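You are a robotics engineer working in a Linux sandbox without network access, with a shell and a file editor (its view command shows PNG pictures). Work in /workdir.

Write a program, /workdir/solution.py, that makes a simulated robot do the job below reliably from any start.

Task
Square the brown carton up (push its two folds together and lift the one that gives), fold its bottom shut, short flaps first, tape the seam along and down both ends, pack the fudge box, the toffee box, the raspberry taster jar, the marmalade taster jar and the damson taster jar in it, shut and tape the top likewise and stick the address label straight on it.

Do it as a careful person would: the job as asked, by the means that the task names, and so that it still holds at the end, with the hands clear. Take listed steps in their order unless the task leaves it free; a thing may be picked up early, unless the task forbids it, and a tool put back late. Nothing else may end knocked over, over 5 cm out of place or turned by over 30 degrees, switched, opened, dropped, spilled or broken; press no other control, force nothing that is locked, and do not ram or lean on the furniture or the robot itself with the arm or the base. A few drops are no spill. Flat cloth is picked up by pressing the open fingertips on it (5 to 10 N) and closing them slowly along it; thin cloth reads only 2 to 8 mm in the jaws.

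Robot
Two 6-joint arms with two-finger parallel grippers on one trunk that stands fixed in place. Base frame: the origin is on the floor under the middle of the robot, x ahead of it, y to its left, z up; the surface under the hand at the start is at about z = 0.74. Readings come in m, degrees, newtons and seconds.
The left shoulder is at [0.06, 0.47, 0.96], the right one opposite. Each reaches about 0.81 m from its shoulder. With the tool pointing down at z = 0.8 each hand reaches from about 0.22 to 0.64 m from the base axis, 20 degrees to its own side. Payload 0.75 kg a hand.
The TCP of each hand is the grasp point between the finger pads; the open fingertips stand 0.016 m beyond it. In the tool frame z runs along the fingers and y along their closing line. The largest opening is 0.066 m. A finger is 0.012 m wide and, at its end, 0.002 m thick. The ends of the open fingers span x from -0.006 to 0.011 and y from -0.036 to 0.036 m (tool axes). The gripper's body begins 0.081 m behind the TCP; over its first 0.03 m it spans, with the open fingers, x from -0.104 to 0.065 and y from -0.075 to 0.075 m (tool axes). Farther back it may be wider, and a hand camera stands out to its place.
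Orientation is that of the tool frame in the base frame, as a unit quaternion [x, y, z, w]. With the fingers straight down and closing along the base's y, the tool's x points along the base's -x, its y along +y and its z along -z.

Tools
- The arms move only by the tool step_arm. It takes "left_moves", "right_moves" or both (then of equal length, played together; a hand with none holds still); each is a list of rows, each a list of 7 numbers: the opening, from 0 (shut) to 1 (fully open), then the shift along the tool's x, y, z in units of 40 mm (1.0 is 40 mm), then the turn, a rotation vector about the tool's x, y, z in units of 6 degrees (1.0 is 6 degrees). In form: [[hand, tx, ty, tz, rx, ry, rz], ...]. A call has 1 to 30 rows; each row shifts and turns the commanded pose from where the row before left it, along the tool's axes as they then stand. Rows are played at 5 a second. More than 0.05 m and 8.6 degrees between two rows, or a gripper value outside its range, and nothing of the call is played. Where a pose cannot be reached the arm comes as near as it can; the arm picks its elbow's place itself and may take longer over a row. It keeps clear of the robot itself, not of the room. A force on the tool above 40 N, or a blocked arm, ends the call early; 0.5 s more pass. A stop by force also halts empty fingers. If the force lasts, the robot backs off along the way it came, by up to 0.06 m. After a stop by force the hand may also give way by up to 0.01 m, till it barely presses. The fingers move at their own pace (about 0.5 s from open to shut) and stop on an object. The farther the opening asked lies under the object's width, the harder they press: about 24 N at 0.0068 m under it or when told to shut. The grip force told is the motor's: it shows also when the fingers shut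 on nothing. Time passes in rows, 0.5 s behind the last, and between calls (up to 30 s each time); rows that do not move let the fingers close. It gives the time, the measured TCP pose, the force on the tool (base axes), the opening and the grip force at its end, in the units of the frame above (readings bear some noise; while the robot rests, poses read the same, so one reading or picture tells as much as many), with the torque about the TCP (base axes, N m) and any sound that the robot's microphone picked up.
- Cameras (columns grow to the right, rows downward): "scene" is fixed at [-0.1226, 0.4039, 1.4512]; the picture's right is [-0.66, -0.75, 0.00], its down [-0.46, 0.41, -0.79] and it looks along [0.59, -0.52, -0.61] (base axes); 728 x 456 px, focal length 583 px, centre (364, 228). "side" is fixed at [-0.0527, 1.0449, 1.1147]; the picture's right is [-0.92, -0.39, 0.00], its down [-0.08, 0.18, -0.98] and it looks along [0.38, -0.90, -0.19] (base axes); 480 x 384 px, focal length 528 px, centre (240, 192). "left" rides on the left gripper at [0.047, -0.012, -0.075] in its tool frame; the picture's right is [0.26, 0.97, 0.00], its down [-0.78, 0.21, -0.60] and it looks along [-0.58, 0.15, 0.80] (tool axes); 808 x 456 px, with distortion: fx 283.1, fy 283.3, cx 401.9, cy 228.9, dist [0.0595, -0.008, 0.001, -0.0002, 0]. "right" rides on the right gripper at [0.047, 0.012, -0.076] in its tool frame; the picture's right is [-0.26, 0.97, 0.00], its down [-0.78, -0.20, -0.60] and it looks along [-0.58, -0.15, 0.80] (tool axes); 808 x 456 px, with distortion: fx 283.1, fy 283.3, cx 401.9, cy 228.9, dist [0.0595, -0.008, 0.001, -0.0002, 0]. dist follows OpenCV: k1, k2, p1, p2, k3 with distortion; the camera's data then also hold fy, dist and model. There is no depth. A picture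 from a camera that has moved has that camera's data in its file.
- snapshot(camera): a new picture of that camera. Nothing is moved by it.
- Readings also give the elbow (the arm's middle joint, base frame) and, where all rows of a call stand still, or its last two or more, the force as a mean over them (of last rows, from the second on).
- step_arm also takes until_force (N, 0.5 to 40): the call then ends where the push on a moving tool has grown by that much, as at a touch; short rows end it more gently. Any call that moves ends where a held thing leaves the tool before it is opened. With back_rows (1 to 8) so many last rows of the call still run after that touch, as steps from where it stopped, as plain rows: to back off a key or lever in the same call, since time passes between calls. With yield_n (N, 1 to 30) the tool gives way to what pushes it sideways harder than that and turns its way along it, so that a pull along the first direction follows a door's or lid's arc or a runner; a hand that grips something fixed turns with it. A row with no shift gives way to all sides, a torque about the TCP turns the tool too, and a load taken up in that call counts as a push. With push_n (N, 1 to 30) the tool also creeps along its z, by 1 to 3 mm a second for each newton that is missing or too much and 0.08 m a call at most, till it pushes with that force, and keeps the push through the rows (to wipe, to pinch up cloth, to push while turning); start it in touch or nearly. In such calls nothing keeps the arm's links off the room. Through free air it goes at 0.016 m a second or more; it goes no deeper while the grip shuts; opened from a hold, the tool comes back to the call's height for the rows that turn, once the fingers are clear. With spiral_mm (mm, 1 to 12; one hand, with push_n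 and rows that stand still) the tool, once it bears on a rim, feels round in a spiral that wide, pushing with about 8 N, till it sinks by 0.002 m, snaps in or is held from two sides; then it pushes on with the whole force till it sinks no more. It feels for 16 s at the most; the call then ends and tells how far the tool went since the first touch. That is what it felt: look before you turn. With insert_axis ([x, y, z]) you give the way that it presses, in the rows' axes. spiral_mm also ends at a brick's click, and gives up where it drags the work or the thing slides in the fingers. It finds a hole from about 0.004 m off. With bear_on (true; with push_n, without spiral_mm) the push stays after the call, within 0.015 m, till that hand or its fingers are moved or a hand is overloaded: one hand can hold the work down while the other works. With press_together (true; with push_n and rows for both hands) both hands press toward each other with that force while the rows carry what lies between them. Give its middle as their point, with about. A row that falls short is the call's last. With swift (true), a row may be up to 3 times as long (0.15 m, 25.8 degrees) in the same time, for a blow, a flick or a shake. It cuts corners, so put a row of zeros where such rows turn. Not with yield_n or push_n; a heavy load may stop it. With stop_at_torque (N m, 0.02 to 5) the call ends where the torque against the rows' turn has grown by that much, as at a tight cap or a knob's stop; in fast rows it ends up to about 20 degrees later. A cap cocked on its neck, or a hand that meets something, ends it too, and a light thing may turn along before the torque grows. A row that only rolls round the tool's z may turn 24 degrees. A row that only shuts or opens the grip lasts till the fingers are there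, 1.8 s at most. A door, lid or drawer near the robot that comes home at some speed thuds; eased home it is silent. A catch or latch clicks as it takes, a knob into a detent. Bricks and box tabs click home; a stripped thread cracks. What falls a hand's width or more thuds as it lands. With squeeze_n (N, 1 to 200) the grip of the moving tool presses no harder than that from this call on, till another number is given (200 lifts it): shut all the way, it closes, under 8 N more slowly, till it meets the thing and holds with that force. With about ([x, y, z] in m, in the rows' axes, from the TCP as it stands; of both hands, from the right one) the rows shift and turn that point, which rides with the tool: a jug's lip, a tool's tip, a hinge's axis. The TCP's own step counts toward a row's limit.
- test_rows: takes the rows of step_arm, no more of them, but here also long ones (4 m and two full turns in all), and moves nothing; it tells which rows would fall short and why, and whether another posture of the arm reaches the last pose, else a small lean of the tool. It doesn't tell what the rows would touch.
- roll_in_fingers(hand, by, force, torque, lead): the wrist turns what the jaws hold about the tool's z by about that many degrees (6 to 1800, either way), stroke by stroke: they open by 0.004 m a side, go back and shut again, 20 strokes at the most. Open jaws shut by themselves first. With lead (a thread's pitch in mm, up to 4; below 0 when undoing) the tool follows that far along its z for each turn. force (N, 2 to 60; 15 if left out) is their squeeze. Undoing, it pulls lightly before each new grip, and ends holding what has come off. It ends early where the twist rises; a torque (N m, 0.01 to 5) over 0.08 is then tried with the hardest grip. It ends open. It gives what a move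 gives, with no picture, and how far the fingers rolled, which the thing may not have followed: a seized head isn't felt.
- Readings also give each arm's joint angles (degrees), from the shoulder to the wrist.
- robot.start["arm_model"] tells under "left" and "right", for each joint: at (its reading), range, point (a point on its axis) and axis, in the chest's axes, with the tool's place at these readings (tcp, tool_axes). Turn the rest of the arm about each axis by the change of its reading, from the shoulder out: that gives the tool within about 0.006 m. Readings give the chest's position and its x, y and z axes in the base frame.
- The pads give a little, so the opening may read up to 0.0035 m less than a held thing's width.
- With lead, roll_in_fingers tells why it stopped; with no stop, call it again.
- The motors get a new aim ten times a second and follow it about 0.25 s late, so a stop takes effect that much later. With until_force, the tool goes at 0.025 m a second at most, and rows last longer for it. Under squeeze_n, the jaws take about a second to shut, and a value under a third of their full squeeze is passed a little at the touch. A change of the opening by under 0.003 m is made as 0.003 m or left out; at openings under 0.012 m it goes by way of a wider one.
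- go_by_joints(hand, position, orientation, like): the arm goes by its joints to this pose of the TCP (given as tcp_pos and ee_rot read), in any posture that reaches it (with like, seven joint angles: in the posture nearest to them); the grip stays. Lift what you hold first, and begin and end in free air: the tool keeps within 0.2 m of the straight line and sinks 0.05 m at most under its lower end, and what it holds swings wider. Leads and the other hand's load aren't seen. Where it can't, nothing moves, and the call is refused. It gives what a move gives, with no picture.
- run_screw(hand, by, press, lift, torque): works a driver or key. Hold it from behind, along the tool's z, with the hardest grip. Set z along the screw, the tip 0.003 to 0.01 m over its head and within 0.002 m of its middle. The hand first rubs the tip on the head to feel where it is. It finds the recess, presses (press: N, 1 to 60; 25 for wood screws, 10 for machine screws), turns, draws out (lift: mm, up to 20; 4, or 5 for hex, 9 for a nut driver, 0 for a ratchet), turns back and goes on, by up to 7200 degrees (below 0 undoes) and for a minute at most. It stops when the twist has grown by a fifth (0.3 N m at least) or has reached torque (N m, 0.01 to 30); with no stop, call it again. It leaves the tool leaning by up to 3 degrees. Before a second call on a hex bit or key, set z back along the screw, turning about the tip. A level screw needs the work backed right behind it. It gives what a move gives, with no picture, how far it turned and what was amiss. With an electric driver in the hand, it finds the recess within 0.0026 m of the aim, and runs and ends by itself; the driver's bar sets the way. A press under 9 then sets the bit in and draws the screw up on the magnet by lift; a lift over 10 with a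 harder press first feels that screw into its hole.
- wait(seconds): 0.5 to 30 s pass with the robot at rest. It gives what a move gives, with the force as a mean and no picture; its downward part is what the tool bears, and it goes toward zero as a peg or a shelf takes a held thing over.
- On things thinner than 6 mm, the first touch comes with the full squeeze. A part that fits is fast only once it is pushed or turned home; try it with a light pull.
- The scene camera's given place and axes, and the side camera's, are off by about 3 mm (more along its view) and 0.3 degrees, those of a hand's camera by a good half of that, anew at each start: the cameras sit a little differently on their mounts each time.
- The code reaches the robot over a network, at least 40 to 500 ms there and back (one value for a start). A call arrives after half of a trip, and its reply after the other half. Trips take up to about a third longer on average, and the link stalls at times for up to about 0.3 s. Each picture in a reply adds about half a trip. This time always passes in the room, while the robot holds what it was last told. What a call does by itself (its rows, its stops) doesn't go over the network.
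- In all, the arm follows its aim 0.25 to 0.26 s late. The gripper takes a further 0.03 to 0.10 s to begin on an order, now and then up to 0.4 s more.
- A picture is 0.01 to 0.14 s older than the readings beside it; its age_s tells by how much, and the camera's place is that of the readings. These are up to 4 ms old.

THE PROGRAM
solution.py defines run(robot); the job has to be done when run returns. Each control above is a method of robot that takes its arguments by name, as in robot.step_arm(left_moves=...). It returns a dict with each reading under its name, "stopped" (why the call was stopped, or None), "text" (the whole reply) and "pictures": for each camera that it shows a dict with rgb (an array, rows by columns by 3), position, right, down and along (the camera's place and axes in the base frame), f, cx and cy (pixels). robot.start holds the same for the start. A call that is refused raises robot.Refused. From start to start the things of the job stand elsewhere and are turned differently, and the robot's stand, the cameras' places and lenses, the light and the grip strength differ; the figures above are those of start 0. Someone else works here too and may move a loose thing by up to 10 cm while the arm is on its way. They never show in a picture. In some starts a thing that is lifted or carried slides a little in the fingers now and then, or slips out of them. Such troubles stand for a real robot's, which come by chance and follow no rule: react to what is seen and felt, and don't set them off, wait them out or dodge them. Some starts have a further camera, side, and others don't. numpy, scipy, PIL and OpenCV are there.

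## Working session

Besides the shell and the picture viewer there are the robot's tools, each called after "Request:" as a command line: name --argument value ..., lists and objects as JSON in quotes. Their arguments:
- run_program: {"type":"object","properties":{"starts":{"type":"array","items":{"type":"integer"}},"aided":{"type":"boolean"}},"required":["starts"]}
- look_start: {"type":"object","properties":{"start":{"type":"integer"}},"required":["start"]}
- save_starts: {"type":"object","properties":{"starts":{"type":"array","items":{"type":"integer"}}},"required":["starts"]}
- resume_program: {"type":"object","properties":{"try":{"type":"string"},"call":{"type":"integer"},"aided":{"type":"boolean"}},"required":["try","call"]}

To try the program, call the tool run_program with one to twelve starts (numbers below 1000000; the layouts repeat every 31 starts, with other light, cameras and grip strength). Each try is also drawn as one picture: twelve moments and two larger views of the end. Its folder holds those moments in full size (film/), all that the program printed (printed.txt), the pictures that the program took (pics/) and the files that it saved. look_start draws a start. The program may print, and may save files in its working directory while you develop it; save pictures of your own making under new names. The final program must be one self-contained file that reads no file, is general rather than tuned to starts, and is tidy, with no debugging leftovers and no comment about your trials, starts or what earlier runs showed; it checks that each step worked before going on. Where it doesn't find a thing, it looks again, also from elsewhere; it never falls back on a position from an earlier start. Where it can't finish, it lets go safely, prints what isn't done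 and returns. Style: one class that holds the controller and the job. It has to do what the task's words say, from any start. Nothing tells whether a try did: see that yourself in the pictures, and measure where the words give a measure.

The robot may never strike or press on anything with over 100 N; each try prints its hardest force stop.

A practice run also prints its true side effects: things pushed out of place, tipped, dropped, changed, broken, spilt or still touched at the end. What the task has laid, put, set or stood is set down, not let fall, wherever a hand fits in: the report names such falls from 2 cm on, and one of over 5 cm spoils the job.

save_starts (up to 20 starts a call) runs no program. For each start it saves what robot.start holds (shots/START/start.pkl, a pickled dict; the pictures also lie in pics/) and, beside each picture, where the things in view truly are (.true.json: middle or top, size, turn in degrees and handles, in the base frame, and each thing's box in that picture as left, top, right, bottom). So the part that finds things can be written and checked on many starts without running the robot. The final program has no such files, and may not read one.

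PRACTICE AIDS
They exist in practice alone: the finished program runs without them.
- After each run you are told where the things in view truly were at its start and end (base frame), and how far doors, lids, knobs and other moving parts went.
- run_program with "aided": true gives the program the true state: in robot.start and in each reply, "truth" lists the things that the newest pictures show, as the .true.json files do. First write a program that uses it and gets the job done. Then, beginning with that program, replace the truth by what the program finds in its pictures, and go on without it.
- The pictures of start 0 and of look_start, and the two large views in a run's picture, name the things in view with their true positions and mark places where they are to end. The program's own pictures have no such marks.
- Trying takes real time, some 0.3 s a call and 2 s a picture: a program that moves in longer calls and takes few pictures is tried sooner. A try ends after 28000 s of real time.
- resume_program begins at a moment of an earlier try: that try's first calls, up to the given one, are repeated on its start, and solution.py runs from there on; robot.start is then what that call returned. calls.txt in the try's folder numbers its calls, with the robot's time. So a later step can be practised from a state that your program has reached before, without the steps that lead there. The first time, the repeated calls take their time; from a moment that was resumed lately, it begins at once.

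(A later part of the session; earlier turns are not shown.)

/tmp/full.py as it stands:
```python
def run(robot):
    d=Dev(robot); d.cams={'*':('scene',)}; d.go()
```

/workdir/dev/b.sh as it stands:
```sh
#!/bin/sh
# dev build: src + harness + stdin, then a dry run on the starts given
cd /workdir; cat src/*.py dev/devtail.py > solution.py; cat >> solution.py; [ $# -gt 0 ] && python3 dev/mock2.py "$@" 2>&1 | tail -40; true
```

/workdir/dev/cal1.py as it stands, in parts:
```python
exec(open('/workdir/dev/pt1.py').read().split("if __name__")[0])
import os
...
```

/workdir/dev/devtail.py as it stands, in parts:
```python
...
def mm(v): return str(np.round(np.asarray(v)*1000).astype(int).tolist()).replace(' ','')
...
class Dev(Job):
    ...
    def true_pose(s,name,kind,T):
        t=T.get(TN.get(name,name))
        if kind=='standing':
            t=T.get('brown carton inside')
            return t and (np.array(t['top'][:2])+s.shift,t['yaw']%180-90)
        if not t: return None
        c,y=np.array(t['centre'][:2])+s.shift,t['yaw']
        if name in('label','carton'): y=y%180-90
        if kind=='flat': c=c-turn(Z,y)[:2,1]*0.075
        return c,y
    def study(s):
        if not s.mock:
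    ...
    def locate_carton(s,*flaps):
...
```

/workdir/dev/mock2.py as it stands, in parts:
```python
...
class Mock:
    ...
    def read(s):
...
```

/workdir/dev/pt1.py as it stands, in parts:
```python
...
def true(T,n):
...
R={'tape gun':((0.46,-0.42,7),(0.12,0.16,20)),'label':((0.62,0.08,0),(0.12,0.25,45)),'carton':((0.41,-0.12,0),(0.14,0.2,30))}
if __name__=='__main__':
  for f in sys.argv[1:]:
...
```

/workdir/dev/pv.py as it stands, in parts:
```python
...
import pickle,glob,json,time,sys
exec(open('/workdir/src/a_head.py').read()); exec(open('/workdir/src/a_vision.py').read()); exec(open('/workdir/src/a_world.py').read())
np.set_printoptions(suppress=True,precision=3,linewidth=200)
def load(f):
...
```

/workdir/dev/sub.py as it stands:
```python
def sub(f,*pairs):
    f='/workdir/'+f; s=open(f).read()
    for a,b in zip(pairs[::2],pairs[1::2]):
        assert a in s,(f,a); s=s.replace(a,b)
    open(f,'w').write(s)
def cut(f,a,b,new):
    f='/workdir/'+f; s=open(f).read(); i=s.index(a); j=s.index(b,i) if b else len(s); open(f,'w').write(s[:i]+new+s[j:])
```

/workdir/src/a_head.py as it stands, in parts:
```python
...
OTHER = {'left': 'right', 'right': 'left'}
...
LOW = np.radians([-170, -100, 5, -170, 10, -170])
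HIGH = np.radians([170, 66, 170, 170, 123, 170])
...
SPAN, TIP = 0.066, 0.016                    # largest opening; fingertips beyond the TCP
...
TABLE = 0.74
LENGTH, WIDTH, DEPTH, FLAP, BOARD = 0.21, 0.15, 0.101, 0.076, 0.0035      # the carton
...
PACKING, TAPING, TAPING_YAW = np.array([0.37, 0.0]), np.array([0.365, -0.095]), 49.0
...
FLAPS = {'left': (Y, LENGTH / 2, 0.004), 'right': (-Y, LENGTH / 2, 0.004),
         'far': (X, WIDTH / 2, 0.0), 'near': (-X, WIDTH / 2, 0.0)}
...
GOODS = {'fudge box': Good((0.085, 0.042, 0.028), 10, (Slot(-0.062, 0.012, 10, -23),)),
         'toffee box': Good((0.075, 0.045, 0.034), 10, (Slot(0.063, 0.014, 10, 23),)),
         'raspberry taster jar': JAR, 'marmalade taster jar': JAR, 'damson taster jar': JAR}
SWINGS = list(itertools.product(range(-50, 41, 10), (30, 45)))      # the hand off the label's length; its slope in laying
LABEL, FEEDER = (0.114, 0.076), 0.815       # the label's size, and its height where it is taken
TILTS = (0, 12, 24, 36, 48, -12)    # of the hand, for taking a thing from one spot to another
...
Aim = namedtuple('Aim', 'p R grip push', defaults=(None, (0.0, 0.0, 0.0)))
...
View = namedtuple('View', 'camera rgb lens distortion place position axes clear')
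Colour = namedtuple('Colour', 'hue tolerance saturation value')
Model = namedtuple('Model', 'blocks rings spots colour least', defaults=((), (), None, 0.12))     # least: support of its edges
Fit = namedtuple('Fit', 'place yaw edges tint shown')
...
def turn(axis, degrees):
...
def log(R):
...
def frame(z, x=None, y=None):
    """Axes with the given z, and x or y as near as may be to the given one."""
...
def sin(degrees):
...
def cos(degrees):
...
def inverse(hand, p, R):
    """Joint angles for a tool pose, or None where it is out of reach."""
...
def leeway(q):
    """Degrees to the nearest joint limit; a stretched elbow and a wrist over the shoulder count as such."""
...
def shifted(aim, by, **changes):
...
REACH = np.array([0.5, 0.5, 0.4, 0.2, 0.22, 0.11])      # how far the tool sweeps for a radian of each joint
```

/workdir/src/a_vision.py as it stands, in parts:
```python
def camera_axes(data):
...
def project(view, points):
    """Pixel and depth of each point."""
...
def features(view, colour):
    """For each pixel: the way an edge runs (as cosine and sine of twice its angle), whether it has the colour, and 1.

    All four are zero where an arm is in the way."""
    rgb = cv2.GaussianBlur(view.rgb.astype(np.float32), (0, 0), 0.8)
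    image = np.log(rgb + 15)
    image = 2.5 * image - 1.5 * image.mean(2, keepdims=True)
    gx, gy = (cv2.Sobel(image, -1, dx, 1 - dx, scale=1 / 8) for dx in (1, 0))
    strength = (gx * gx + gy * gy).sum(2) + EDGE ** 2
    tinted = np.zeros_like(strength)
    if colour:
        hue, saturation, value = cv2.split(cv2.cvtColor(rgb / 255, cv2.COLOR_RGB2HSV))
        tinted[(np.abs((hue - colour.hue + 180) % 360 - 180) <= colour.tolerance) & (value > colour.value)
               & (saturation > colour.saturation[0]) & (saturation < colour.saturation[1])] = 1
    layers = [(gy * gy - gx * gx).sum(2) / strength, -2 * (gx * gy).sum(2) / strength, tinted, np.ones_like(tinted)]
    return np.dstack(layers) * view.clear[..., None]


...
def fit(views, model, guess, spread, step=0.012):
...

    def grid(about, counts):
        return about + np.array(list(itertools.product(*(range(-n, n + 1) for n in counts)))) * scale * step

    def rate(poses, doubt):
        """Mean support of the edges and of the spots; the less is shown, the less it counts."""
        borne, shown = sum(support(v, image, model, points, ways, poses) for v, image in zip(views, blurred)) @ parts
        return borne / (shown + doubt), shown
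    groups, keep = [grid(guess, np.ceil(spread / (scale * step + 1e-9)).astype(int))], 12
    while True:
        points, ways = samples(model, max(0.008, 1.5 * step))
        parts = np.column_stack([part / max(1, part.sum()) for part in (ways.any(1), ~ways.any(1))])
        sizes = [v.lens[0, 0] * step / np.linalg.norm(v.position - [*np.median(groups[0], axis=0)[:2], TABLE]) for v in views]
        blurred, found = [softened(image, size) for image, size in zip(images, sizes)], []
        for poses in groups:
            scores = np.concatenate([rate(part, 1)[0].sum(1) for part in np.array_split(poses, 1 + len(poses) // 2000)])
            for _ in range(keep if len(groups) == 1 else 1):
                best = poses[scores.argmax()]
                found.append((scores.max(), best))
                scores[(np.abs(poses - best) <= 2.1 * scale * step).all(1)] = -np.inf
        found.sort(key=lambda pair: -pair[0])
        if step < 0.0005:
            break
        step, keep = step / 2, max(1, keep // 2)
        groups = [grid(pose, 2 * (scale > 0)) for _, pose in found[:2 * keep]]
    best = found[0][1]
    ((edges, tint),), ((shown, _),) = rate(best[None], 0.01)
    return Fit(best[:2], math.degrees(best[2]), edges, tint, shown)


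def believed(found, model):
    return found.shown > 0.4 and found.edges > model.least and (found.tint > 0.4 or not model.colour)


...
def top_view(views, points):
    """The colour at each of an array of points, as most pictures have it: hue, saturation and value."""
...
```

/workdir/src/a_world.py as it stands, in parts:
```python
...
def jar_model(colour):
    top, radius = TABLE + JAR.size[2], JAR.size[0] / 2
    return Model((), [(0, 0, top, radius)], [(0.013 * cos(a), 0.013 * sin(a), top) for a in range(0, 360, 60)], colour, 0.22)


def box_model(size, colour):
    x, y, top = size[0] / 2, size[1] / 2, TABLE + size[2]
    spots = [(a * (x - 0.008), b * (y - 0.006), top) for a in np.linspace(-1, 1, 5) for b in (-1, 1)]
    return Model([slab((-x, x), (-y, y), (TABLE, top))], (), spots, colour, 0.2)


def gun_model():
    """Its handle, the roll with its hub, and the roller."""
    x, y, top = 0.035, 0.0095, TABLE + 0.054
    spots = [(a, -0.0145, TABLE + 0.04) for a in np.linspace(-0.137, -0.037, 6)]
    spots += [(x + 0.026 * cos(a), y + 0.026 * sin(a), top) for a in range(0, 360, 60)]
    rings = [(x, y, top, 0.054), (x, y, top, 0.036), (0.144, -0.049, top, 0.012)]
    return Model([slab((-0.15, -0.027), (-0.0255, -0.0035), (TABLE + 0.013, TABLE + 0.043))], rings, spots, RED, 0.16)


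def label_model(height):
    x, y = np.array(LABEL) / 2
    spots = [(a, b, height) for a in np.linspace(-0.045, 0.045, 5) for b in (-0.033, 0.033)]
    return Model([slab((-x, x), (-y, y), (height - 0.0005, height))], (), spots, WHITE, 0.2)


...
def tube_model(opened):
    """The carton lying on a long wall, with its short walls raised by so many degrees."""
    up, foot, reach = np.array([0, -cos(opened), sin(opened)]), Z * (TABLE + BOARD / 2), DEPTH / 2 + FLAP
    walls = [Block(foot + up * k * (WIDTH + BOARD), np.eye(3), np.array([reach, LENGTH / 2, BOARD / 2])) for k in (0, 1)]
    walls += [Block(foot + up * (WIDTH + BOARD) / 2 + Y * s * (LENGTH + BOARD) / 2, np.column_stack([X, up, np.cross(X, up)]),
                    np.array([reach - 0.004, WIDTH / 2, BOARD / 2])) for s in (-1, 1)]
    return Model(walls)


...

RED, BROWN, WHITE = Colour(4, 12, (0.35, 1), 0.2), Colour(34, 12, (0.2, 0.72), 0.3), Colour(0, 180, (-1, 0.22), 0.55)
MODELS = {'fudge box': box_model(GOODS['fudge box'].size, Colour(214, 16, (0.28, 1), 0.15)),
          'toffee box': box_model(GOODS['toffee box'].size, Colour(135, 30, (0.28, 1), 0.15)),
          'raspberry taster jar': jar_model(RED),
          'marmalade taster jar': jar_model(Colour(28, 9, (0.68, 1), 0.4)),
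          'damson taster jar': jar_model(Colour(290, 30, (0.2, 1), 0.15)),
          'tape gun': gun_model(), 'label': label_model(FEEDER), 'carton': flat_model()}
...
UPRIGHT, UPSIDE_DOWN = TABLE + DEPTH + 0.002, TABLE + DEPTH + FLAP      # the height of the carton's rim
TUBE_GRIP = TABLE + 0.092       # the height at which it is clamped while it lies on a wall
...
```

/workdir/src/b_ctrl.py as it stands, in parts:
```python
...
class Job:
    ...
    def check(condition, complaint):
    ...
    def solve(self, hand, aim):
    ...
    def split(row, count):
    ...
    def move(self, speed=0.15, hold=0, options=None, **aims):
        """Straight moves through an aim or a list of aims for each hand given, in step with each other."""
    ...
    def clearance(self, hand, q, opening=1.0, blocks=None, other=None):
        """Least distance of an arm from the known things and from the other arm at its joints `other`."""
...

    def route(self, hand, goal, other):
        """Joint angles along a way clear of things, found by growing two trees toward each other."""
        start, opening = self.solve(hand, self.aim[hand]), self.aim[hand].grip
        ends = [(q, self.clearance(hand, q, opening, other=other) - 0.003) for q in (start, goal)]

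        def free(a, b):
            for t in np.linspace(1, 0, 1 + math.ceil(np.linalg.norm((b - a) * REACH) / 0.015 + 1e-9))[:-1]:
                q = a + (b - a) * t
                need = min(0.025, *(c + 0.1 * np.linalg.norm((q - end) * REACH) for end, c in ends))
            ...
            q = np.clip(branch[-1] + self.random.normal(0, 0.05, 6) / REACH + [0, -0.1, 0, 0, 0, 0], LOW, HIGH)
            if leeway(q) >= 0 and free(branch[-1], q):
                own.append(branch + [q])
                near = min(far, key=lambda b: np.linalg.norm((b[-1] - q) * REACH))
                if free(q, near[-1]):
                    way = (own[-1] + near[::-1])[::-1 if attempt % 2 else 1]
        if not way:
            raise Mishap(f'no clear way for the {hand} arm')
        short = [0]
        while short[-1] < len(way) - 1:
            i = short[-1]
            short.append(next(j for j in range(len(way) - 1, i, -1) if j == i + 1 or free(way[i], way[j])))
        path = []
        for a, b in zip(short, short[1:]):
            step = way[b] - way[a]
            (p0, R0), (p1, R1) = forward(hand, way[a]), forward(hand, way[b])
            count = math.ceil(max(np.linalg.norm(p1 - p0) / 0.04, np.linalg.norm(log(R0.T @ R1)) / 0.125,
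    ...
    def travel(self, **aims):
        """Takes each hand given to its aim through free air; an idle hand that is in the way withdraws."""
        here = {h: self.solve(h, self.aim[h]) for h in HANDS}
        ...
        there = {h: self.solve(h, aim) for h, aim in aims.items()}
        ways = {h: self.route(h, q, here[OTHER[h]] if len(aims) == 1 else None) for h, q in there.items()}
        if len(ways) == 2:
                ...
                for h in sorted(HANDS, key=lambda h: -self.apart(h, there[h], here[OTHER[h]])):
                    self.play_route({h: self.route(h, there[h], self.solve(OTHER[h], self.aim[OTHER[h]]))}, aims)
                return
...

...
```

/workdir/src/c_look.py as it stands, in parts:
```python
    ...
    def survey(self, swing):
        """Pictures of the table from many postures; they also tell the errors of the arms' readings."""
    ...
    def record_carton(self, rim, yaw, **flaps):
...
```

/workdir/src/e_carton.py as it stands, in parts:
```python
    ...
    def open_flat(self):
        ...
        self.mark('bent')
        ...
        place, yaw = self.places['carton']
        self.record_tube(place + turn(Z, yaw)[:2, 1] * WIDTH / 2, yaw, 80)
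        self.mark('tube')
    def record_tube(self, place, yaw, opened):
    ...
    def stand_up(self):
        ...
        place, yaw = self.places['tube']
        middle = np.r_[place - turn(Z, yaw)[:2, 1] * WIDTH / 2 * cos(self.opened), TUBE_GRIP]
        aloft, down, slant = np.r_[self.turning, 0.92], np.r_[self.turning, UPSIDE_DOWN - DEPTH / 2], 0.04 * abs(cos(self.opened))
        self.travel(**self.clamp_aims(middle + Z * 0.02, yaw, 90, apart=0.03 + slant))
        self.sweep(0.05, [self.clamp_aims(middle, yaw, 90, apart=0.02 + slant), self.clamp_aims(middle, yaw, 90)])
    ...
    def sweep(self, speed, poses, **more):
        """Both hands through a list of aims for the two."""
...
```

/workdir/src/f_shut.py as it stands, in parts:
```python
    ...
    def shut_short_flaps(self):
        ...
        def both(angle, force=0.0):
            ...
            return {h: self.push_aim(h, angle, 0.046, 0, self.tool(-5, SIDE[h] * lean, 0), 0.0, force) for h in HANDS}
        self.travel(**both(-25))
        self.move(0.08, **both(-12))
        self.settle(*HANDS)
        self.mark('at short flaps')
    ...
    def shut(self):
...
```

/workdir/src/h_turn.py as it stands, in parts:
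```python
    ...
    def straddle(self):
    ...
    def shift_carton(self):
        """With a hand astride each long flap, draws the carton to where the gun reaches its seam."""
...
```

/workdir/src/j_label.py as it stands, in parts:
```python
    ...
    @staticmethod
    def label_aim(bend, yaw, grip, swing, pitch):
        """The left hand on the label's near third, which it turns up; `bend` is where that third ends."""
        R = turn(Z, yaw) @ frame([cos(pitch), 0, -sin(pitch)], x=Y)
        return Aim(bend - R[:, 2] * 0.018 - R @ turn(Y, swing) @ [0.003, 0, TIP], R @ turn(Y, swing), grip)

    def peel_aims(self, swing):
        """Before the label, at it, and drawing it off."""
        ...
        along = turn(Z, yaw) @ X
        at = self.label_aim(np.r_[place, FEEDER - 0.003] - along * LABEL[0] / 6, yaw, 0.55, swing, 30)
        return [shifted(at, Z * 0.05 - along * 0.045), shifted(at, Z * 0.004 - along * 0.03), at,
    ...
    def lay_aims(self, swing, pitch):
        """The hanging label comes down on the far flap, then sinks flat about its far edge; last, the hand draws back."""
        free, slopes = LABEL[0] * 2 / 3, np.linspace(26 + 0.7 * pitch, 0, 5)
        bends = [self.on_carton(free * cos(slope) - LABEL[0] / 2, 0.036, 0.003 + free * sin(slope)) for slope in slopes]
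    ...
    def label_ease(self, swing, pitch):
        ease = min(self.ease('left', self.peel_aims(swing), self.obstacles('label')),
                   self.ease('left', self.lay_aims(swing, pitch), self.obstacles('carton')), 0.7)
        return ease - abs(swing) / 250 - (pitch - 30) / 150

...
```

```bash
cd /workdir && cat > /tmp/r2.py <<'EOF'
def run(robot):
    d=Dev(robot); d.study()
    for n in GOODS: del d.blocks[n]
    for way in (0,0.07):
      d.record_carton(np.r_[TAPING,UPRIGHT]-turn(Z,49)@X*way,TAPING_YAW,**dict.fromkeys(FLAPS,90))
      for sw in (-50,-40,-30):
        A=d.lay_aims(sw,45); Q=[inverse('left',x.p,x.R) for x in A]; P=d.peel_aims(sw)
        d.log('DBG',way,sw,*[np.degrees(Q[k]).round().astype(int) if Q[k] is not None else None for k in (0,-2,-1)],'peel',[round(1000*d.clearance('left',inverse('left',*a[:2]),a.grip,d.blocks['carton'])) for a in P],[round(leeway(inverse('left',*a[:2]))) for a in P])
    print('x')
EOF
export OMP_NUM_THREADS=1 OPENBLAS_NUM_THREADS=1; sh dev/b.sh 27 < /tmp/r2.py | sed 's/DBG/\n/g;s/  */ /g' | cut -c1-200
```

```text
27 x 4 s 
 0 -50 [ 44 36 75 71 51 -148] [ 44 40 90 88 48 -173] [ 39 35 97 86 52 -176] peel [2, -5, 19, 4, 5, 45] [6, 8, 4, 5, 6, 4] 
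 0 -40 [ 47 31 79 63 41 -140] [ 48 36 94 88 35 -171] [ 44 29 103 88 38 -175] peel [0, -4, 2, -3, 4, 47] [12, 6, 3, 7, 12, 14] 
 0 -30 [ 51 28 81 48 31 -125] [ 52 32 97 85 22 -166] [ 49 25 106 88 24 -171] peel [-2, -6, -5, -6, 6, 53] [9, 2, -2, 3, 10, 16] 
 0.07 -50 [ 52 38 72 71 45 -143] [ 53 42 87 91 41 -171] [ 48 35 96 91 45 -175] peel [54, 42, 59, 60, 51, 72] [6, 8, 4, 5, 6, 4] 
 0.07 -40 [ 55 34 75 59 35 -132] [ 56 38 90 90 28 -167] [ 53 30 100 92 31 -173] peel [39, 34, 46, 52, 39, 69] [12, 6, 3, 7, 12, 14] 
 0.07 -30 [ 59 32 75 37 28 -111] [ 61 35 91 80 16 -155] [ 59 27 102 88 17 -165] peel [27, 29, 36, 40, 30, 68] [9, 2, -2, 3, 10, 16] carries 0
```

```bash
cd /workdir && python3 - <<'EOF'
exec(open('dev/sub.py').read())
cut('src/a_head.py',"SWINGS = ","LABEL, FEEDER","SWINGS = list(itertools.product(range(-50, 41, 10), (1, -1)))      # of the hand off the label's length; its camera's side\n")
sub('src/j_label.py',"def label_aim(bend, yaw, grip, swing, pitch):","def label_aim(bend, yaw, grip, swing, side):",
'''        R = turn(Z, yaw) @ frame([cos(pitch), 0, -sin(pitch)], x=Y)
        return Aim(bend - R[:, 2] * 0.018 - R @ turn(Y, swing) @ [0.003, 0, TIP], R @ turn(Y, swing), grip)''',
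'''        along = turn(Z, yaw) @ frame([cos(30), 0, -sin(30)], x=Y)
        R = along @ turn(Y, swing) @ np.diag([side, side, 1])
        return Aim(bend - along[:, 2] * 0.018 - R @ [0.003, 0, TIP], R, grip)''',
"def peel_aims(self, swing):","def peel_aims(self, swing, side):","yaw, 0.55, swing, 30)","yaw, 0.55, swing, side)","np.linspace(26 + 0.7 * pitch, 0, 5)","np.linspace(47, 0, 5)",
"self.peel_aims(swing)","self.peel_aims(swing, side)"," - (pitch - 30) / 150"," + side / 20","pitch","side")
EOF
export OMP_NUM_THREADS=1 OPENBLAS_NUM_THREADS=1; sh dev/b.sh 2 11 18 25 27 14 < /tmp/full.py | sed 's/dragged \(...\) . \S* \S*/D\1/g;s/done 13//;s/carries/c/;s/DBG//' | cut -c1-300
```

```text
2  932 s swing -50 -1 0.2 c 4
11  987 s  nudged 0.03 swing -40 -1 0.49 c 5
18  923 s Dfud swing -30 -1 0.53 c 3
25  962 s Dfud swing -40 -1 0.49 c 5
27  935 s  nudged 0.03 swing -50 -1 0.03 c 3
14  971 s Dfud Dtof swing -30 -1 0.53 c 4
```

Request:
run_program --starts '[0,24]' --aided true

```text
start 0: the program ran to its end; ended at 315 s after 199 calls; force stops 1, the hardest at 40 N; side effects: jam carton right bottom is still touched; jam carton front bottom is still touched; jam carton left bottom is still touched; picture: runs/065_start0/film.png
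truly, at the start (base frame, m): brown carton middle [0.42, -0.065, 0.742], turned -90.0 degrees; fudge box middle [0.609, -0.219, 0.754], turned -16.0 degrees; brown carton inside top [0.375, -0.065, 0.818], turned -90.0 degrees; toffee box middle [0.613, -0.3, 0.757], turned 19.0 degrees; raspberry taster jar middle [0.332, 0.106, 0.761], turned 81.0 degrees; marmalade taster jar middle [0.483, 0.091, 0.761], turned -70.0 degrees; damson taster jar middle [0.345, 0.172, 0.761], turned -23.0 degrees; address label middle [0.63, 0.07, 0.815], turned -90.0 degrees; brown carton back bottom flap middle [0.331, -0.215, 0.751], turned to 0.0 degrees (shut 90.0, open 0.0); brown carton back wall middle [0.42, -0.215, 0.751], turned to 178.0 degrees (shut 90.0, open 0.0); brown carton left bottom flap middle [0.335, -0.035, 0.748], turned to 0.0 degrees (shut 90.0, open 0.0); brown carton back top flap middle [0.509, -0.215, 0.751], turned to 0.0 degrees (shut 90.0, open 0.0); brown carton front bottom flap middle [0.331, -0.065, 0.742], turned to 0.0 degrees (shut 90.0, open 0.0); brown carton left wall middle [0.42, -0.035, 0.748], turned to 2.0 degrees (shut 90.0, open 0.0); brown carton front top flap middle [0.509, -0.065, 0.742], turned to 0.0 degrees (shut 90.0, open 0.0); brown carton left top flap middle [0.505, -0.035, 0.748], turned to 0.0 degrees (shut 90.0, open 0.0)
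truly, at the end (base frame, m): brown carton middle [0.27, -0.095, 0.866], turned -29.0 degrees; fudge box middle [0.609, -0.219, 0.754], turned -16.0 degrees; brown carton inside top [0.307, -0.029, 0.911], turned -29.0 degrees; toffee box middle [0.613, -0.3, 0.757], turned 19.0 degrees; raspberry taster jar middle [0.427, 0.399, 0.761], turned 80.0 degrees; marmalade taster jar middle [0.552, 0.178, 0.761], turned -70.0 degrees; damson taster jar middle [0.347, 0.399, 0.761], turned 7.0 degrees; address label middle [0.63, 0.07, 0.815], turned -90.0 degrees; brown carton front bottom flap middle [0.28, -0.077, 0.949], turned to 33.6 degrees (shut 90.0, open 0.0); brown carton right bottom flap middle [0.364, -0.062, 0.911], turned to 93.3 degrees (shut 90.0, open 0.0); brown carton right wall middle [0.398, -0.079, 0.867], turned to 92.4 degrees (shut 90.0, open 0.0); brown carton left bottom flap middle [0.245, 0.008, 0.915], turned to 86.4 degrees (shut 90.0, open 0.0); brown carton back bottom flap middle [0.339, 0.042, 0.955], turned to -1.4 degrees (shut 90.0, open 0.0); brown carton right top flap middle [0.398, -0.079, 0.782], turned to -0.0 degrees (shut 90.0, open 0.0); brown carton left wall middle [0.211, 0.025, 0.866], turned to 92.4 degrees (shut 90.0, open 0.0); brown carton back wall middle [0.339, 0.042, 0.867], turned to 87.6 degrees (shut 90.0, open 0.0)
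truly, parts that move: brown carton back bottom flap turns from 90 (shut) to 0 (open) degrees: 0 at the start, -6.9 to 1.2 on the way, -1.4 at the end; brown carton back wall turns from 90 (shut) to 0 (open) degrees: 178 at the start, 45 to 178 on the way, 87.6 at the end; brown carton left bottom flap turns from 90 (shut) to 0 (open) degrees: 0 at the start, 0 to 106.1 on the way, 86.4 at the end; brown carton back top flap turns from 90 (shut) to 0 (open) degrees: 0 at the start, 0 to 0.6 on the way, 0.6 at the end; brown carton front bottom flap turns from 90 (shut) to 0 (open) degrees: 0 at the start, -28.5 to 33.6 on the way, 33.6 at the end; brown carton left wall turns from 90 (shut) to 0 (open) degrees: 2 at the start, 2 to 135 on the way, 92.4 at the end; brown carton front top flap turns from 90 (shut) to 0 (open) degrees: 0 at the start, -0.7 to 0.7 on the way, -0.7 at the end; brown carton left top flap turns from 90 (shut) to 0 (open) degrees: 0 at the start, 0 to 0 on the way, 0 at the end
failed 4 pinched Mishap('stopped in row 12 (left hand): the force on the tool passed its limit at 40 N (the readings are from after the stop); the commanded pose is now the measured one')

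start 24: the program ran to its end; ended at 175 s after 120 calls; force stops 0; side effects: none; picture: runs/065_start24/film.png
truly, at the start (base frame, m): brown carton middle [0.429, -0.097, 0.742], turned -80.0 degrees; fudge box middle [0.605, 0.041, 0.754], turned 86.0 degrees; brown carton inside top [0.385, -0.104, 0.818], turned -80.0 degrees; toffee box middle [0.625, -0.209, 0.757], turned -74.0 degrees; raspberry taster jar middle [0.295, 0.045, 0.761], turned 66.0 degrees; marmalade taster jar middle [0.401, 0.105, 0.761], turned -61.0 degrees; damson taster jar middle [0.416, 0.194, 0.761], turned -57.0 degrees; address label middle [0.596, 0.174, 0.815], turned -88.0 degrees; brown carton left bottom flap middle [0.34, -0.082, 0.748], turned to 0.0 degrees (shut 90.0, open 0.0); brown carton front bottom flap middle [0.342, -0.112, 0.742], turned to 0.0 degrees (shut 90.0, open 0.0); brown carton back bottom flap middle [0.368, -0.26, 0.751], turned to 0.0 degrees (shut 90.0, open 0.0); brown carton left wall middle [0.424, -0.067, 0.748], turned to 2.0 degrees (shut 90.0, open 0.0); brown carton right bottom flap middle [0.377, -0.289, 0.744], turned to -0.0 degrees (shut 90.0, open 0.0); brown carton back wall middle [0.455, -0.244, 0.751], turned to 178.0 degrees (shut 90.0, open 0.0); brown carton right wall middle [0.46, -0.274, 0.744], turned to 2.0 degrees (shut 90.0, open 0.0); brown carton left top flap middle [0.507, -0.052, 0.748], turned to 0.0 degrees (shut 90.0, open 0.0)
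truly, at the end (base frame, m): brown carton middle [0.429, -0.097, 0.742], turned -80.0 degrees; fudge box middle [0.605, 0.041, 0.754], turned 86.0 degrees; brown carton inside top [0.385, -0.104, 0.818], turned -80.0 degrees; toffee box middle [0.625, -0.209, 0.757], turned -74.0 degrees; raspberry taster jar middle [0.295, 0.045, 0.761], turned 66.0 degrees; marmalade taster jar middle [0.401, 0.105, 0.761], turned -61.0 degrees; damson taster jar middle [0.416, 0.194, 0.761], turned -57.0 degrees; address label middle [0.596, 0.174, 0.815], turned -88.0 degrees; red tape gun middle [0.421, -0.451, 0.769], turned 8.0 degrees; brown carton right bottom flap middle [0.377, -0.289, 0.744], turned to -0.0 degrees (shut 90.0, open 0.0); brown carton back bottom flap middle [0.368, -0.26, 0.751], turned to 0.0 degrees (shut 90.0, open 0.0); teal t-shirt middle [0.609, 0.361, 0.775], its own corners (two of the hem, then the upper outer ends) [[0.633, 0.301, 0.741], [0.586, 0.352, 0.741], [0.62, 0.467, 0.741], [0.648, 0.386, 0.741]], the middle of its top edge [0.63, 0.377, 0.817], 17% lying open; brown carton right wall middle [0.46, -0.274, 0.744], turned to 2.0 degrees (shut 90.0, open 0.0); brown carton back wall middle [0.455, -0.244, 0.751], turned to 178.0 degrees (shut 90.0, open 0.0)
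truly, parts that move: brown carton left bottom flap turns from 90 (shut) to 0 (open) degrees: 0 at the start, 0 to 0 on the way, 0 at the end; brown carton front bottom flap turns from 90 (shut) to 0 (open) degrees: 0 at the start, 0 to 0 on the way, 0 at the end; brown carton back bottom flap turns from 90 (shut) to 0 (open) degrees: 0 at the start, 0 to 0 on the way, 0 at the end; brown carton left wall turns from 90 (shut) to 0 (open) degrees: 2 at the start, 2 to 2 on the way, 2 at the end; brown carton right bottom flap turns from 90 (shut) to 0 (open) degrees: -0 at the start, -0 to -0 on the way, -0 at the end; brown carton back wall turns from 90 (shut) to 0 (open) degrees: 178 at the start, 178 to 178 on the way, 178 at the end; brown carton right wall turns from 90 (shut) to 0 (open) degrees: 2 at the start, 2 to 2 on the way, 2 at the end; brown carton left top flap turns from 90 (shut) to 0 (open) degrees: 0 at the start, 0 to 0 on the way, 0 at the end
the marmalade taster jar is nowhere to be seen; trying again
the marmalade taster jar is nowhere to be seen; trying again
failed 0  Mishap('the marmalade taster jar is nowhere to be seen')
```

```bash
cd /workdir && sed -n '/stage 3/,$p' runs/065_start0/log.txt | cut -c1-230; export OMP_NUM_THREADS=1; python3 dev/pt1.py runs/065_start24/survey.views; cat > /tmp/t.py <<'EOF'
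exec(open('/workdir/dev/pt1.py').read().split("if __name__")[0])
import glob
for f in sorted(glob.glob('runs/06[2-9]*/survey.views'))[1:]:
    V,T=load(f); o=f[5:17]
    for n in ('marmalade taster jar','raspberry taster jar'):
        c,_=true(T,n); P=np.array([[[*(c+[0.008*cos(a),0.008*sin(a)]),0.782] for a in range(0,360,45)]])
        L=np.array([np.median(np.array(top_view([v],P))[:,0],axis=1) for v in V]); L=L[L[:,2]>0]; L[:,0]=(L[:,0]+180)%360-180
        o+=' '+str(np.percentile(L,[20,50,80],axis=0).T.round(2).tolist()).replace(' ','')
    import re; print(re.sub(r'(\.\d\d)\d+',r'\1',o))
EOF
python3 /tmp/t.py
```

```text
127 192s == stage 3 stand_up
132 196s WARN find carton tube moved[-4,9] q[0.2  0.   0.98] err[-1,14] -0.7
132 196s   tube 80 85.1 [-1,14]
137 213s tube clamped l[375,98,833] b[-4,1,-1] r[383,-117,830] b[-3,0,2] | w=90 w=90 c[374,-7,742] y-87 t0 
142 223s stood l[372,146,864] b[-2,2,-1] r[369,-148,861] b[1,0,2] | w=89 w=89 c[282,1,866] y-89 t90 
142 223s CK 4
142 223s == stage 4 shut_bottom
147 230s find carton standing moved[-11,-1] q[0.21 0.   1.28] err[0,0] -0.4
147 230s   flaps {'left': 0, 'right': 0, 'far': 0, 'near': 0} [360,-1,917] 0.6 {'rb': 0, 'lb': 0, 'fb': 0, 'bb': 0, 'rt': 0}
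156 246s gripped l[437,15,972] b[-1,0,1] w2.6 r[283,-16,974] b[0,-1,0] w2.6 | w=88 w=88 c[282,1,867] y-88 t90 
163 256s shifted l[402,-27,1022] b[2,0,2] w39.6 r[329,-165,1022] b[-2,2,1] w39.6 | w=90 w=90 c[316,-151,866] y-40 t90 
168 261s find carton standing moved[1,0] q[0.21 0.   1.18] err[0,2] -0.6
174 273s at short flaps l[278,-15,959] b[-1,1,-1] r[459,-170,958] b[0,0,0] | fb=-2 lb=59 w=86 rb=-17 w=86 c[268,-104,891] y-39 t91 
176 277s short l[318,-55,907] b[5,1,12] r[414,-138,909] b[-2,7,9] | fb=-2 lb=90 w=87 rb=-12 w=87 c[281,-119,866] y-38 t90 
178 279s short2 l[309,-49,882] b[9,0,5] r[434,-153,889] b[-16,17,-2] | fb=-2 lb=106 w=87 rb=-19 w=87 c[276,-116,866] y-38 t90 
180 282s short3 l[313,-50,934] b[4,2,6] r[420,-134,945] b[-1,-2,-5] | bb=1 fb=-2 lb=65 w=87 rb=-15 w=87 c[274,-113,866] y-38 t90 
186 289s handed over l[258,-3,964] b[6,0,6] r[388,-87,917] b[-19,7,-19] | bb=-6 fb=-11 lb=56 w=96 rb=68 w=96 c[267,-79,866] y-29 t90 
195 310s pinched l[244,-111,970] b[18,4,-2] w25.5 r[389,-88,912] b[-20,8,-14] | bb=-4 fb=-28 lb=55 w=96 rb=80 w=96 c[268,-81,867] y-29 t90 
196 310s    ! stopped in row 12 (left hand): the force on the tool passed its limit at 40 N (the readings are from after the stop); the commanded pose is now the measured one
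196 314s WARN failed 4 pinched stopped in row 12 (left hand): the force on the tool passed its limit at 40 N (the readings are from after the stop); the commanded pose is now the measured one @ ['shut', 'shut_near_flap', 'move', '

 065_start24
 fud [-4.  0.] -0.3 [0.3  0.65 9.96] 5; tof [-5.  0.] 0.0 [ 0.34  0.55 10.44] 5; ras [-1.  1.]  [0.38 0.85 6.51] 3; mar [   8. -517.]  [0.03 0.82 6.54] 2; dam [-2. -1.]  [0.43 0.83 8.72] 2; tap [-1.  3.] 0.4 [0.29 0.95 4.68] 9; lab [-3.  0.] 0.1 [ 0.43  0.89 10.44] 5; car [-2.  4.] -0.1 [0.2  0.96 5.37] 11;062_start12/ [[27.09,28.81,29.06],[0.59,0.73,0.79],[0.89,0.93,0.97]] [[2.76,3.54,4.03],[0.64,0.72,0.76],[0.75,0.82,0.9]]
062_start15/ [[29.0,30.32,31.04],[0.8,0.88,0.89],[0.71,0.91,0.93]] [[4.59,5.04,5.33],[0.77,0.81,0.83],[0.65,0.74,0.76]]
063_start0/s [[30.27,30.63,30.82],[0.78,0.87,0.89],[0.75,0.83,0.88]] [[1.1,2.51,3.39],[0.58,0.71,0.8],[0.61,0.71,0.75]]
063_start12/ [[24.81,28.82,28.94],[0.63,0.76,0.8],[0.77,0.93,0.94]] [[2.76,3.49,4.16],[0.64,0.72,0.76],[0.76,0.82,0.9]]
063_start20/ [[23.74,24.69,25.27],[0.65,0.68,0.7],[0.82,0.88,0.92]] [[5.99,6.06,6.74],[0.6,0.69,0.78],[0.78,0.82,0.88]]
063_start6/s [[26.22,27.54,27.93],[0.76,0.84,0.85],[0.92,0.93,0.96]] [[5.24,5.58,5.83],[0.76,0.81,0.86],[0.8,0.84,0.92]]
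064_start0/s [[30.02,30.42,30.7],[0.78,0.85,0.89],[0.74,0.8,0.87]] [[1.89,2.65,3.11],[0.68,0.72,0.79],[0.54,0.68,0.74]]
065_start0/s [[30.18,30.31,30.73],[0.78,0.85,0.89],[0.74,0.8,0.87]] [[2.43,3.2,3.32],[0.68,0.72,0.79],[0.54,0.68,0.75]]
065_start24/ [[24.02,24.1,24.62],[0.59,0.64,0.64],[0.88,0.93,0.98]] [[2.58,2.95,3.38],[0.55,0.66,0.74],[0.9,0.95,0.98]]
```

```bash
cd /workdir && sed -n '166,176p' runs/065_start0/calls.txt | cut -c1-200; ls runs/065_start0/pics | tail -22 | tr '\n' ' '; ls runs/065_start0/film
```

```text
166 260.8 s snapshot
167 261.1 s snapshot
168 261.4 s snapshot
169 269.2 s step_arm
170 270.1 s step_arm
171 271.2 s step_arm
172 272.3 s step_arm
173 273.4 s step_arm
174 273.6 s snapshot
175 277.1 s step_arm
176 277.2 s snapshot
186_right.json 186_right.png 187_scene.json 187_scene.png 193_scene.json 193_scene.png 195_scene.json 195_scene.png 197_scene.json 197_scene.png 199_scene.json 199_scene.png 205_scene.json 205_scene.png 215_scene.json 215_scene.png 217_scene.json 217_scene.png 218_left.json 218_left.png 219_right.json 219_right.png 00_0s.png
01_36s.png
02_78s.png
03_106s.png
04_133s.png
05_149s.png
06_175s.png
07_197s.png
08_246s.png
09_282s.png
10_305s.png
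11_315s.png
```

```bash
cd /workdir && python3 dev/mont.py pics/a.png 3 520 runs/065_start0/pics/{187,193,195}_scene.png && cat > /tmp/r2.py <<'EOF'
def run(robot):
    d=Dev(robot,'065_start0/4'); d.locate_carton(); d.straddle(); d.shift_carton(); d.locate_carton()
    f=d.follow
    def g(paths,**k):
        for h,P in paths.items():
            d.log('DBG',h,*[f"{mm(a.p/10)}{round(1000*d.clearance(h,inverse(h,*a[:2]),a.grip))}" for a in P[::3]],'\n0 0 DBG',*[np.degrees(inverse(h,*a[:2])[3:]).round().astype(int) for a in P[::3]])
        f(paths,**k); 1/0
    d.follow=g
    try: d.shut()
    except ZeroDivisionError: print('x')
EOF
export OMP_NUM_THREADS=1 OPENBLAS_NUM_THREADS=1; sh dev/b.sh 0 < /tmp/r2.py | sed 's/DBG/\n/g;s/  */ /g' | cut -c1-400
```

```text
0 x 28 s 
 left [31,4,114]127 [30,4,124]229 [27,6,134]244 [29,3,127]243 [30,2,120]196 [30,0,114]130 [29,0,108]68 [28,-1,102]12 [26,0,97]15 
 [19 77 15] [22 76 9] [26 74 3] [16 70 26] [ 6 65 49] [-3 61 73] [-13 56 96] [-23 52 119] [-32 47 142] 
 right [28,-20,111]112 [31,-21,115]141 [33,-21,119]180 [37,-20,113]115 [40,-19,107]55 [43,-18,102]6 [46,-18,98]5 
 [-23 72 -33] [-35 62 -17] [-46 52 -1] [-28 62 -7] [ -9 72 -13] [ 9 82 -19] [ 27 92 -25] carries 0
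```

View /workdir/pics/a.png

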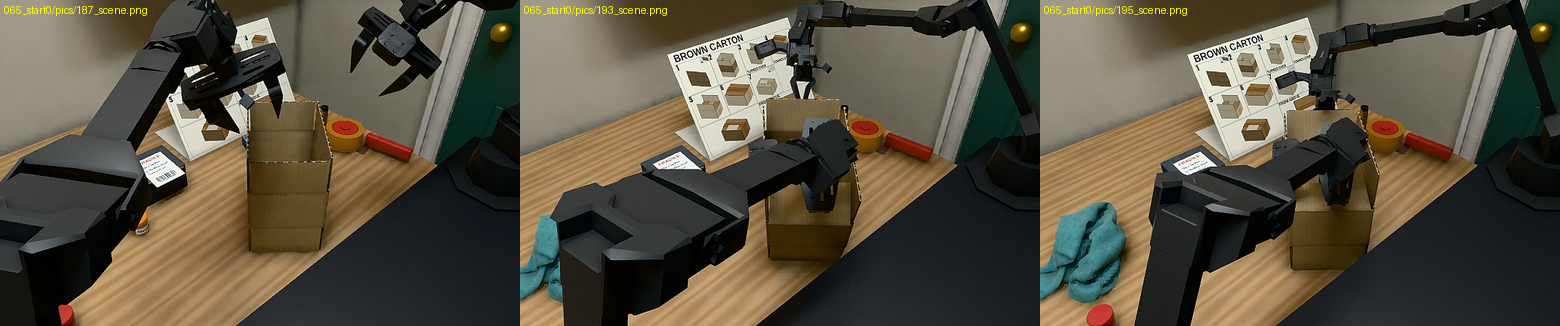

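```bash
cd /workdir && python3 - <<'EOF'
exec(open('dev/sub.py').read())
cut('src/b_ctrl.py','    def route(','        short = [0]','''    def route(self, hand, aim, other):
        """Joint angles along a way clear of things, found by growing two trees toward each other."""
        start, goal = self.solve(hand, self.aim[hand]), self.solve(hand, aim)
        opening, slope = max(self.aim[hand].grip, aim.grip or 0), 0.4       # slope: how fast the way gets clear at its ends
        ends = [(q, self.clearance(hand, q, opening, other=other) - 0.003) for q in (start, goal)]

        def free(a, b):
            for t in np.linspace(1, 0, 1 + math.ceil(np.linalg.norm((b - a) * REACH) / 0.015 + 1e-9))[:-1]:
                q = a + (b - a) * t
                need = min(0.03, *(c + slope * np.linalg.norm((q - end) * REACH) for end, c in ends))
                if leeway(q) < min(0, leeway(start), leeway(goal)) - 2 or self.clearance(hand, q, opening, other=other) < need:
                    return False
            return True

        way, trees = [start, goal] if free(start, goal) else None, ([[start]], [[goal]])
        exits = [inverse(hand, end.p + Z * up - end.R[:, 2] * back, end.R)
                 for up, back in ((0.06, 0), (0.03, 0.05), (0.12, 0), (0.09, 0.08)) for end in (self.aim[hand], aim)]
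        for attempt in range(1500):
            if way:
                break
            own, far, slope = trees[attempt % 2], trees[1 - attempt % 2], 0.4 if attempt < 150 else 0.1
            branch = own[self.random.integers(len(own)) * (attempt >= len(exits))]
            q = np.clip(branch[-1] + self.random.normal(0, 0.05, 6) / REACH + [0, -0.1, 0, 0, 0, 0], LOW, HIGH)
            q = exits[attempt] if attempt < len(exits) else q
            if leeway(q) >= 0 and free(branch[-1], q):
                own.append(branch + [q])
                nearest = sorted(far, key=lambda b: np.linalg.norm((b[-1] - q) * REACH))[:3]
                way = next(((own[-1] + b[::-1])[::-1 if attempt % 2 else 1] for b in nearest if free(q, b[-1])), None)
        self.check(way, f'there is no clear way for the {hand} arm')
''')
sub('src/b_ctrl.py',"self.route(h, q, here[OTHER[h]] if len(aims) == 1 else None) for h, q in there.items()}","self.route(h, aim, here[OTHER[h]] if len(aims) == 1 else None) for h, aim in aims.items()}","self.route(h, there[h], self.solve(","self.route(h, aims[h], self.solve(")
sub('src/f_shut.py',"""        self.travel(**both(-25))
        self.move(0.08, **both(-12))
""","""        self.travel(**{h: shifted(aim, Z * 0.05) for h, aim in both(-25).items()})
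        self.sweep(0.1, [both(-25), both(-12)])
""")
sub('src/a_world.py','''so many degrees."""
    up, foot, reach = np.array([0, -cos(opened), sin(opened)]), Z * (TABLE + BOARD / 2), DEPTH / 2 + FLAP
''','''so many degrees; its place is that of the upper wall."""
    up, reach = np.array([0, -cos(opened), sin(opened)]), DEPTH / 2 + FLAP
    foot = np.array([0, WIDTH * cos(opened), TABLE + BOARD / 2])
''')
sub('src/e_carton.py',"self.record_tube(place + turn(Z, yaw)[:2, 1] * WIDTH / 2, yaw, 80)","self.record_tube(place + turn(Z, yaw)[:2, 1] * WIDTH * (0.5 - cos(82)), yaw, 82)",
"middle = np.r_[place - turn(Z, yaw)","middle = np.r_[place + turn(Z, yaw)",
"""        aloft, down, slant = np.r_[self.turning, 0.92], np.r_[self.turning, UPSIDE_DOWN - DEPTH / 2], 0.04 * abs(cos(self.opened))
""","""        aloft, slant = np.r_[self.turning, 0.925], 0.04 * abs(cos(self.opened))
        down = np.r_[self.turning, UPSIDE_DOWN - DEPTH / 2] + X * (TUBE_GRIP - TABLE - WIDTH / 2 - BOARD)
""")
sub('dev/devtail.py',"        if kind=='flat': c=c-turn(Z,y)[:2,1]*0.075\n","        if kind=='flat': c=c-turn(Z,y)[:2,1]*0.075\n        if kind=='tube': c=c-turn(Z,y)[:2,1]*0.15*cos(T.get('brown carton left wall',{}).get('now',83))\n")
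EOF
cat > /tmp/t.py <<'EOF'
exec(open('/workdir/dev/pv.py').read())
N=['fudge box','toffee box','raspberry taster jar','marmalade taster jar','damson taster jar','address label']; S={n:[] for n in N+['ref']}
def hsv(c): h=cv2.cvtColor(np.float32(c).reshape(1,1,3)/255,cv2.COLOR_RGB2HSV)[0,0]; return h
for i in range(31):
    st=pickle.load(open(f'shots/{i}/start.pkl','rb')); T={t['name']:t for f in glob.glob(f'shots/{i}/pics/*scene.true.json') for t in json.load(open(f))['things']}
    d=st['pictures']['scene']; v=View('scene',d['rgb'],np.array([[d['f'],0,d['cx']],[0,d['f'],d['cy']],[0,0,1]]),np.zeros(5),None,np.array(d['position']),camera_axes(d),None)
    H=cv2.cvtColor(cv2.blur(v.rgb,(3,3)).astype(np.float32)/255,cv2.COLOR_RGB2HSV); wood=(np.abs(H[...,0]-33)<12)&(H[...,1]>0.3)&(H[...,2]>0.4); ref=np.median(v.rgb[wood],axis=0)
    S['ref'].append([*hsv(ref),0,0,0])
    for n in N:
        if n not in T: continue
        c=np.array(T[n]['centre']); c[2]+=0 if 'label' in n else c[2]-TABLE; x,y=project(v,c)[0].round().astype(int)
        if not(5<x<720 and 5<y<450): continue
        col=np.median(v.rgb[y-3:y+4,x-3:x+4].reshape(-1,3),axis=0)
        if col.max()<70: continue
        S[n].append([*hsv(col),*hsv(col/ref*[180,141,94])])
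for n,a in S.items():
    a=np.array(a); a[:,[0,3]]=(a[:,[0,3]]+20)%360-20; print(n[:9],len(a),*[np.percentile(a[:,k],[4,15,50,96]).round(2 if k%3 else 0) for k in range(6)])
EOF
python3 /tmp/t.py | sed 's/  */ /g'
```

```text
fudge box 28 [153. 200. 214. 225.] [0.07 0.08 0.3 0.61] [0.48 0.53 0.58 0.88] [198. 211. 214. 222.] [0.09 0.14 0.32 0.58] [0.51 0.54 0.6 0.87]
toffee bo 30 [ 67. 86. 107. 145.] [0.13 0.19 0.26 0.58] [0.43 0.49 0.59 0.84] [ 86. 100. 114. 141.] [0.14 0.19 0.24 0.57] [0.45 0.51 0.61 0.81]
raspberry 30 [1. 2. 5. 7.] [0.63 0.66 0.79 0.86] [0.58 0.68 0.77 0.94] [3. 4. 5. 6.] [0.65 0.68 0.78 0.85] [0.63 0.69 0.76 0.85]
marmalade 29 [24. 26. 29. 32.] [0.54 0.66 0.83 0.91] [0.74 0.82 0.88 1. ] [24. 26. 30. 32.] [0.57 0.67 0.82 0.9 ] [0.74 0.78 0.88 0.97]
damson ta 29 [275. 278. 289. 303.] [0.36 0.41 0.52 0.61] [0.35 0.42 0.5 0.61] [281. 282. 286. 292.] [0.36 0.43 0.53 0.62] [0.35 0.39 0.5 0.57]
address l 31 [ 0. 28. 52. 205.] [0. 0.01 0.05 0.1 ] [0.85 0.9 0.99 1. ] [ 37. 43. 66. 222.] [0.01 0.03 0.04 0.1 ] [0.79 0.86 0.96 1.08]
ref 31 [30. 31. 32. 35.] [0.41 0.44 0.49 0.54] [0.63 0.64 0.72 0.83] [0. 0. 0. 0.] [0. 0. 0. 0.] [0. 0. 0. 0.]
```

```bash
cd /workdir && python3 - <<'EOF'
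exec(open('dev/sub.py').read())
sub('src/a_vision.py','''        tinted[(np.abs((hue - colour.hue + 180) % 360 - 180) <= colour.tolerance) & (value > colour.value)
               & (saturation > colour.saturation[0]) & (saturation < colour.saturation[1])] = 1
''','''        tinted = np.clip(np.minimum(saturation - colour.saturation[0], colour.saturation[1] - saturation) / 0.12 + 0.5, 0, 1)
        tinted *= (np.abs((hue - colour.hue + 180) % 360 - 180) <= colour.tolerance) & (value > colour.value)
''',"rate(part, 1)[0].sum(1)","rate(part, 1)[0] @ [2, 1]",".astype(int))], 12",".astype(int))], 20","groups = [grid(pose, 2 * (scale > 0)) for _, pose in found[:2 * keep]]","groups = [grid(pose, 2 * (scale > 0)) for _, pose in found[:keep]]","max(1, keep // 2)","max(1, keep * 3 // 5)")
sub('src/a_world.py',"Colour(28, 9, (0.68, 1), 0.4)","Colour(27, 9, (0.59, 2), 0.4)","(0.28, 1)","(0.24, 2)","(0.2, 1), 0.15","(0.2, 2), 0.15","(0.35, 1), 0.2","(0.35, 2), 0.2")
EOF
export OMP_NUM_THREADS=1 OPENBLAS_NUM_THREADS=1; python3 dev/pt1.py runs/063_start{0,6}/survey.views  > /tmp/a & python3 dev/pt1.py runs/063_start20/survey.views runs/065_start24/survey.views > /tmp/b; wait; cat /tmp/a /tmp/b | sed 's/  */ /g'; sh dev/b.sh 0 24 27 16 < /tmp/full.py | sed 's/dragged \(...\) . \S* \S*/D\1/g;s/done 13//;s/carries/c/;s/DBG//' | cut -c1-300
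```

```text
 063_start0/
 fud [-3. -4.] -0.3 [0.44 0.96 9.28] 5; tof [-3. -4.] -0.3 [0.42 0.96 7.82] 5; ras [ 1. -3.] [0.5 1. 6.35] 3; mar [ 1. -4.] [ 0.45 0.98 11.81] 3; dam [ 1. -3.] [0.52 0.97 7.25] 3; tap [-2. -4.] 0.5 [0.34 0.93 4.92] 10; lab [ 0. -4.] -0.3 [ 0.51 0.97 10.64] 5; car [-1. -5.] -0.3 [0.23 1. 4.97] 13;
 063_start6/
 fud [7. 5.] 1.0 [0.37 0.79 9.63] 5; tof [8. 4.] 0.8 [0.41 0.76 7.77] 5; ras [3. 1.] [0.57 1. 6.56] 3; mar [4. 4.] [0.5 1. 8.47] 3; dam [3. 4.] [0.58 0.99 8.29] 2; tap [12. 1.] 1.4 [0.36 0.99 4.79] 9; lab [5. 5.] 1.3 [0.52 0.96 8.83] 5; car [8. 1.] 1.0 [0.24 1. 4.08] 11;
 063_start20
 fud [-4. 8.] 0.3 [0.42 0.82 9.46] 5; tof [-1. 9.] 0.6 [0.46 0.78 9.3 ] 5; ras [-6. 4.] [0.52 0.97 8.45] 3; mar [-6. 6.] [0.51 0.87 7.11] 2; dam [-6. 8.] [0.59 1. 9.45] 2; tap [2. 5.] 1.1 [0.35 0.98 7.02] 9; lab [-5. 9.] 0.8 [0.53 1. 9.45] 5; car [-2. 5.] 1.0 [0.24 1. 5.89] 13;
 065_start24
 fud [-4. 1.] 0.1 [0.3 0.69 9.98] 5; tof [-4. 1.] 0.0 [ 0.35 0.63 10.47] 5; ras [-1. 1.] [0.38 0.85 6.51] 3; mar [-1. 1.] [0.31 0.56 8.31] 2; dam [-2. -1.] [0.43 0.83 8.72] 2; tap [-1. 3.] 0.4 [0.29 0.93 4.68] 9; lab [-3. -0.] 0.1 [ 0.43 0.89 10.44] 5; car [-2. 4.] -0.1 [0.2 0.96 5.37] 11;0  892 s swing 0 1 0.75 c 3
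24  961 s Dtof Dfud Dfud swing 0 1 0.75 c 4
27  919 s  nudged 0.03 swing -50 -1 0.03 c 3
16  965 s swing 0 1 0.75 c 5
```

```bash
cd /workdir && python3 - <<'EOF'
exec(open('dev/sub.py').read())
sub('src/a_world.py',"colour, 0.22)","colour, 0.17)","colour, 0.2)","colour, 0.15)","RED, 0.16)","RED, 0.14)","WHITE, 0.2)","WHITE, 0.17)")
sub('src/a_head.py',"None, 0.12))","None, 0.1))")
sub('src/a_vision.py',"found.tint > 0.4","found.tint > 0.3")
EOF
export OMP_NUM_THREADS=1 OPENBLAS_NUM_THREADS=1; sh dev/b.sh 0 < /tmp/full.py | cut -c1-300
```

```text
0 done 13 892 s swing 0 1 0.75 carries 3
```

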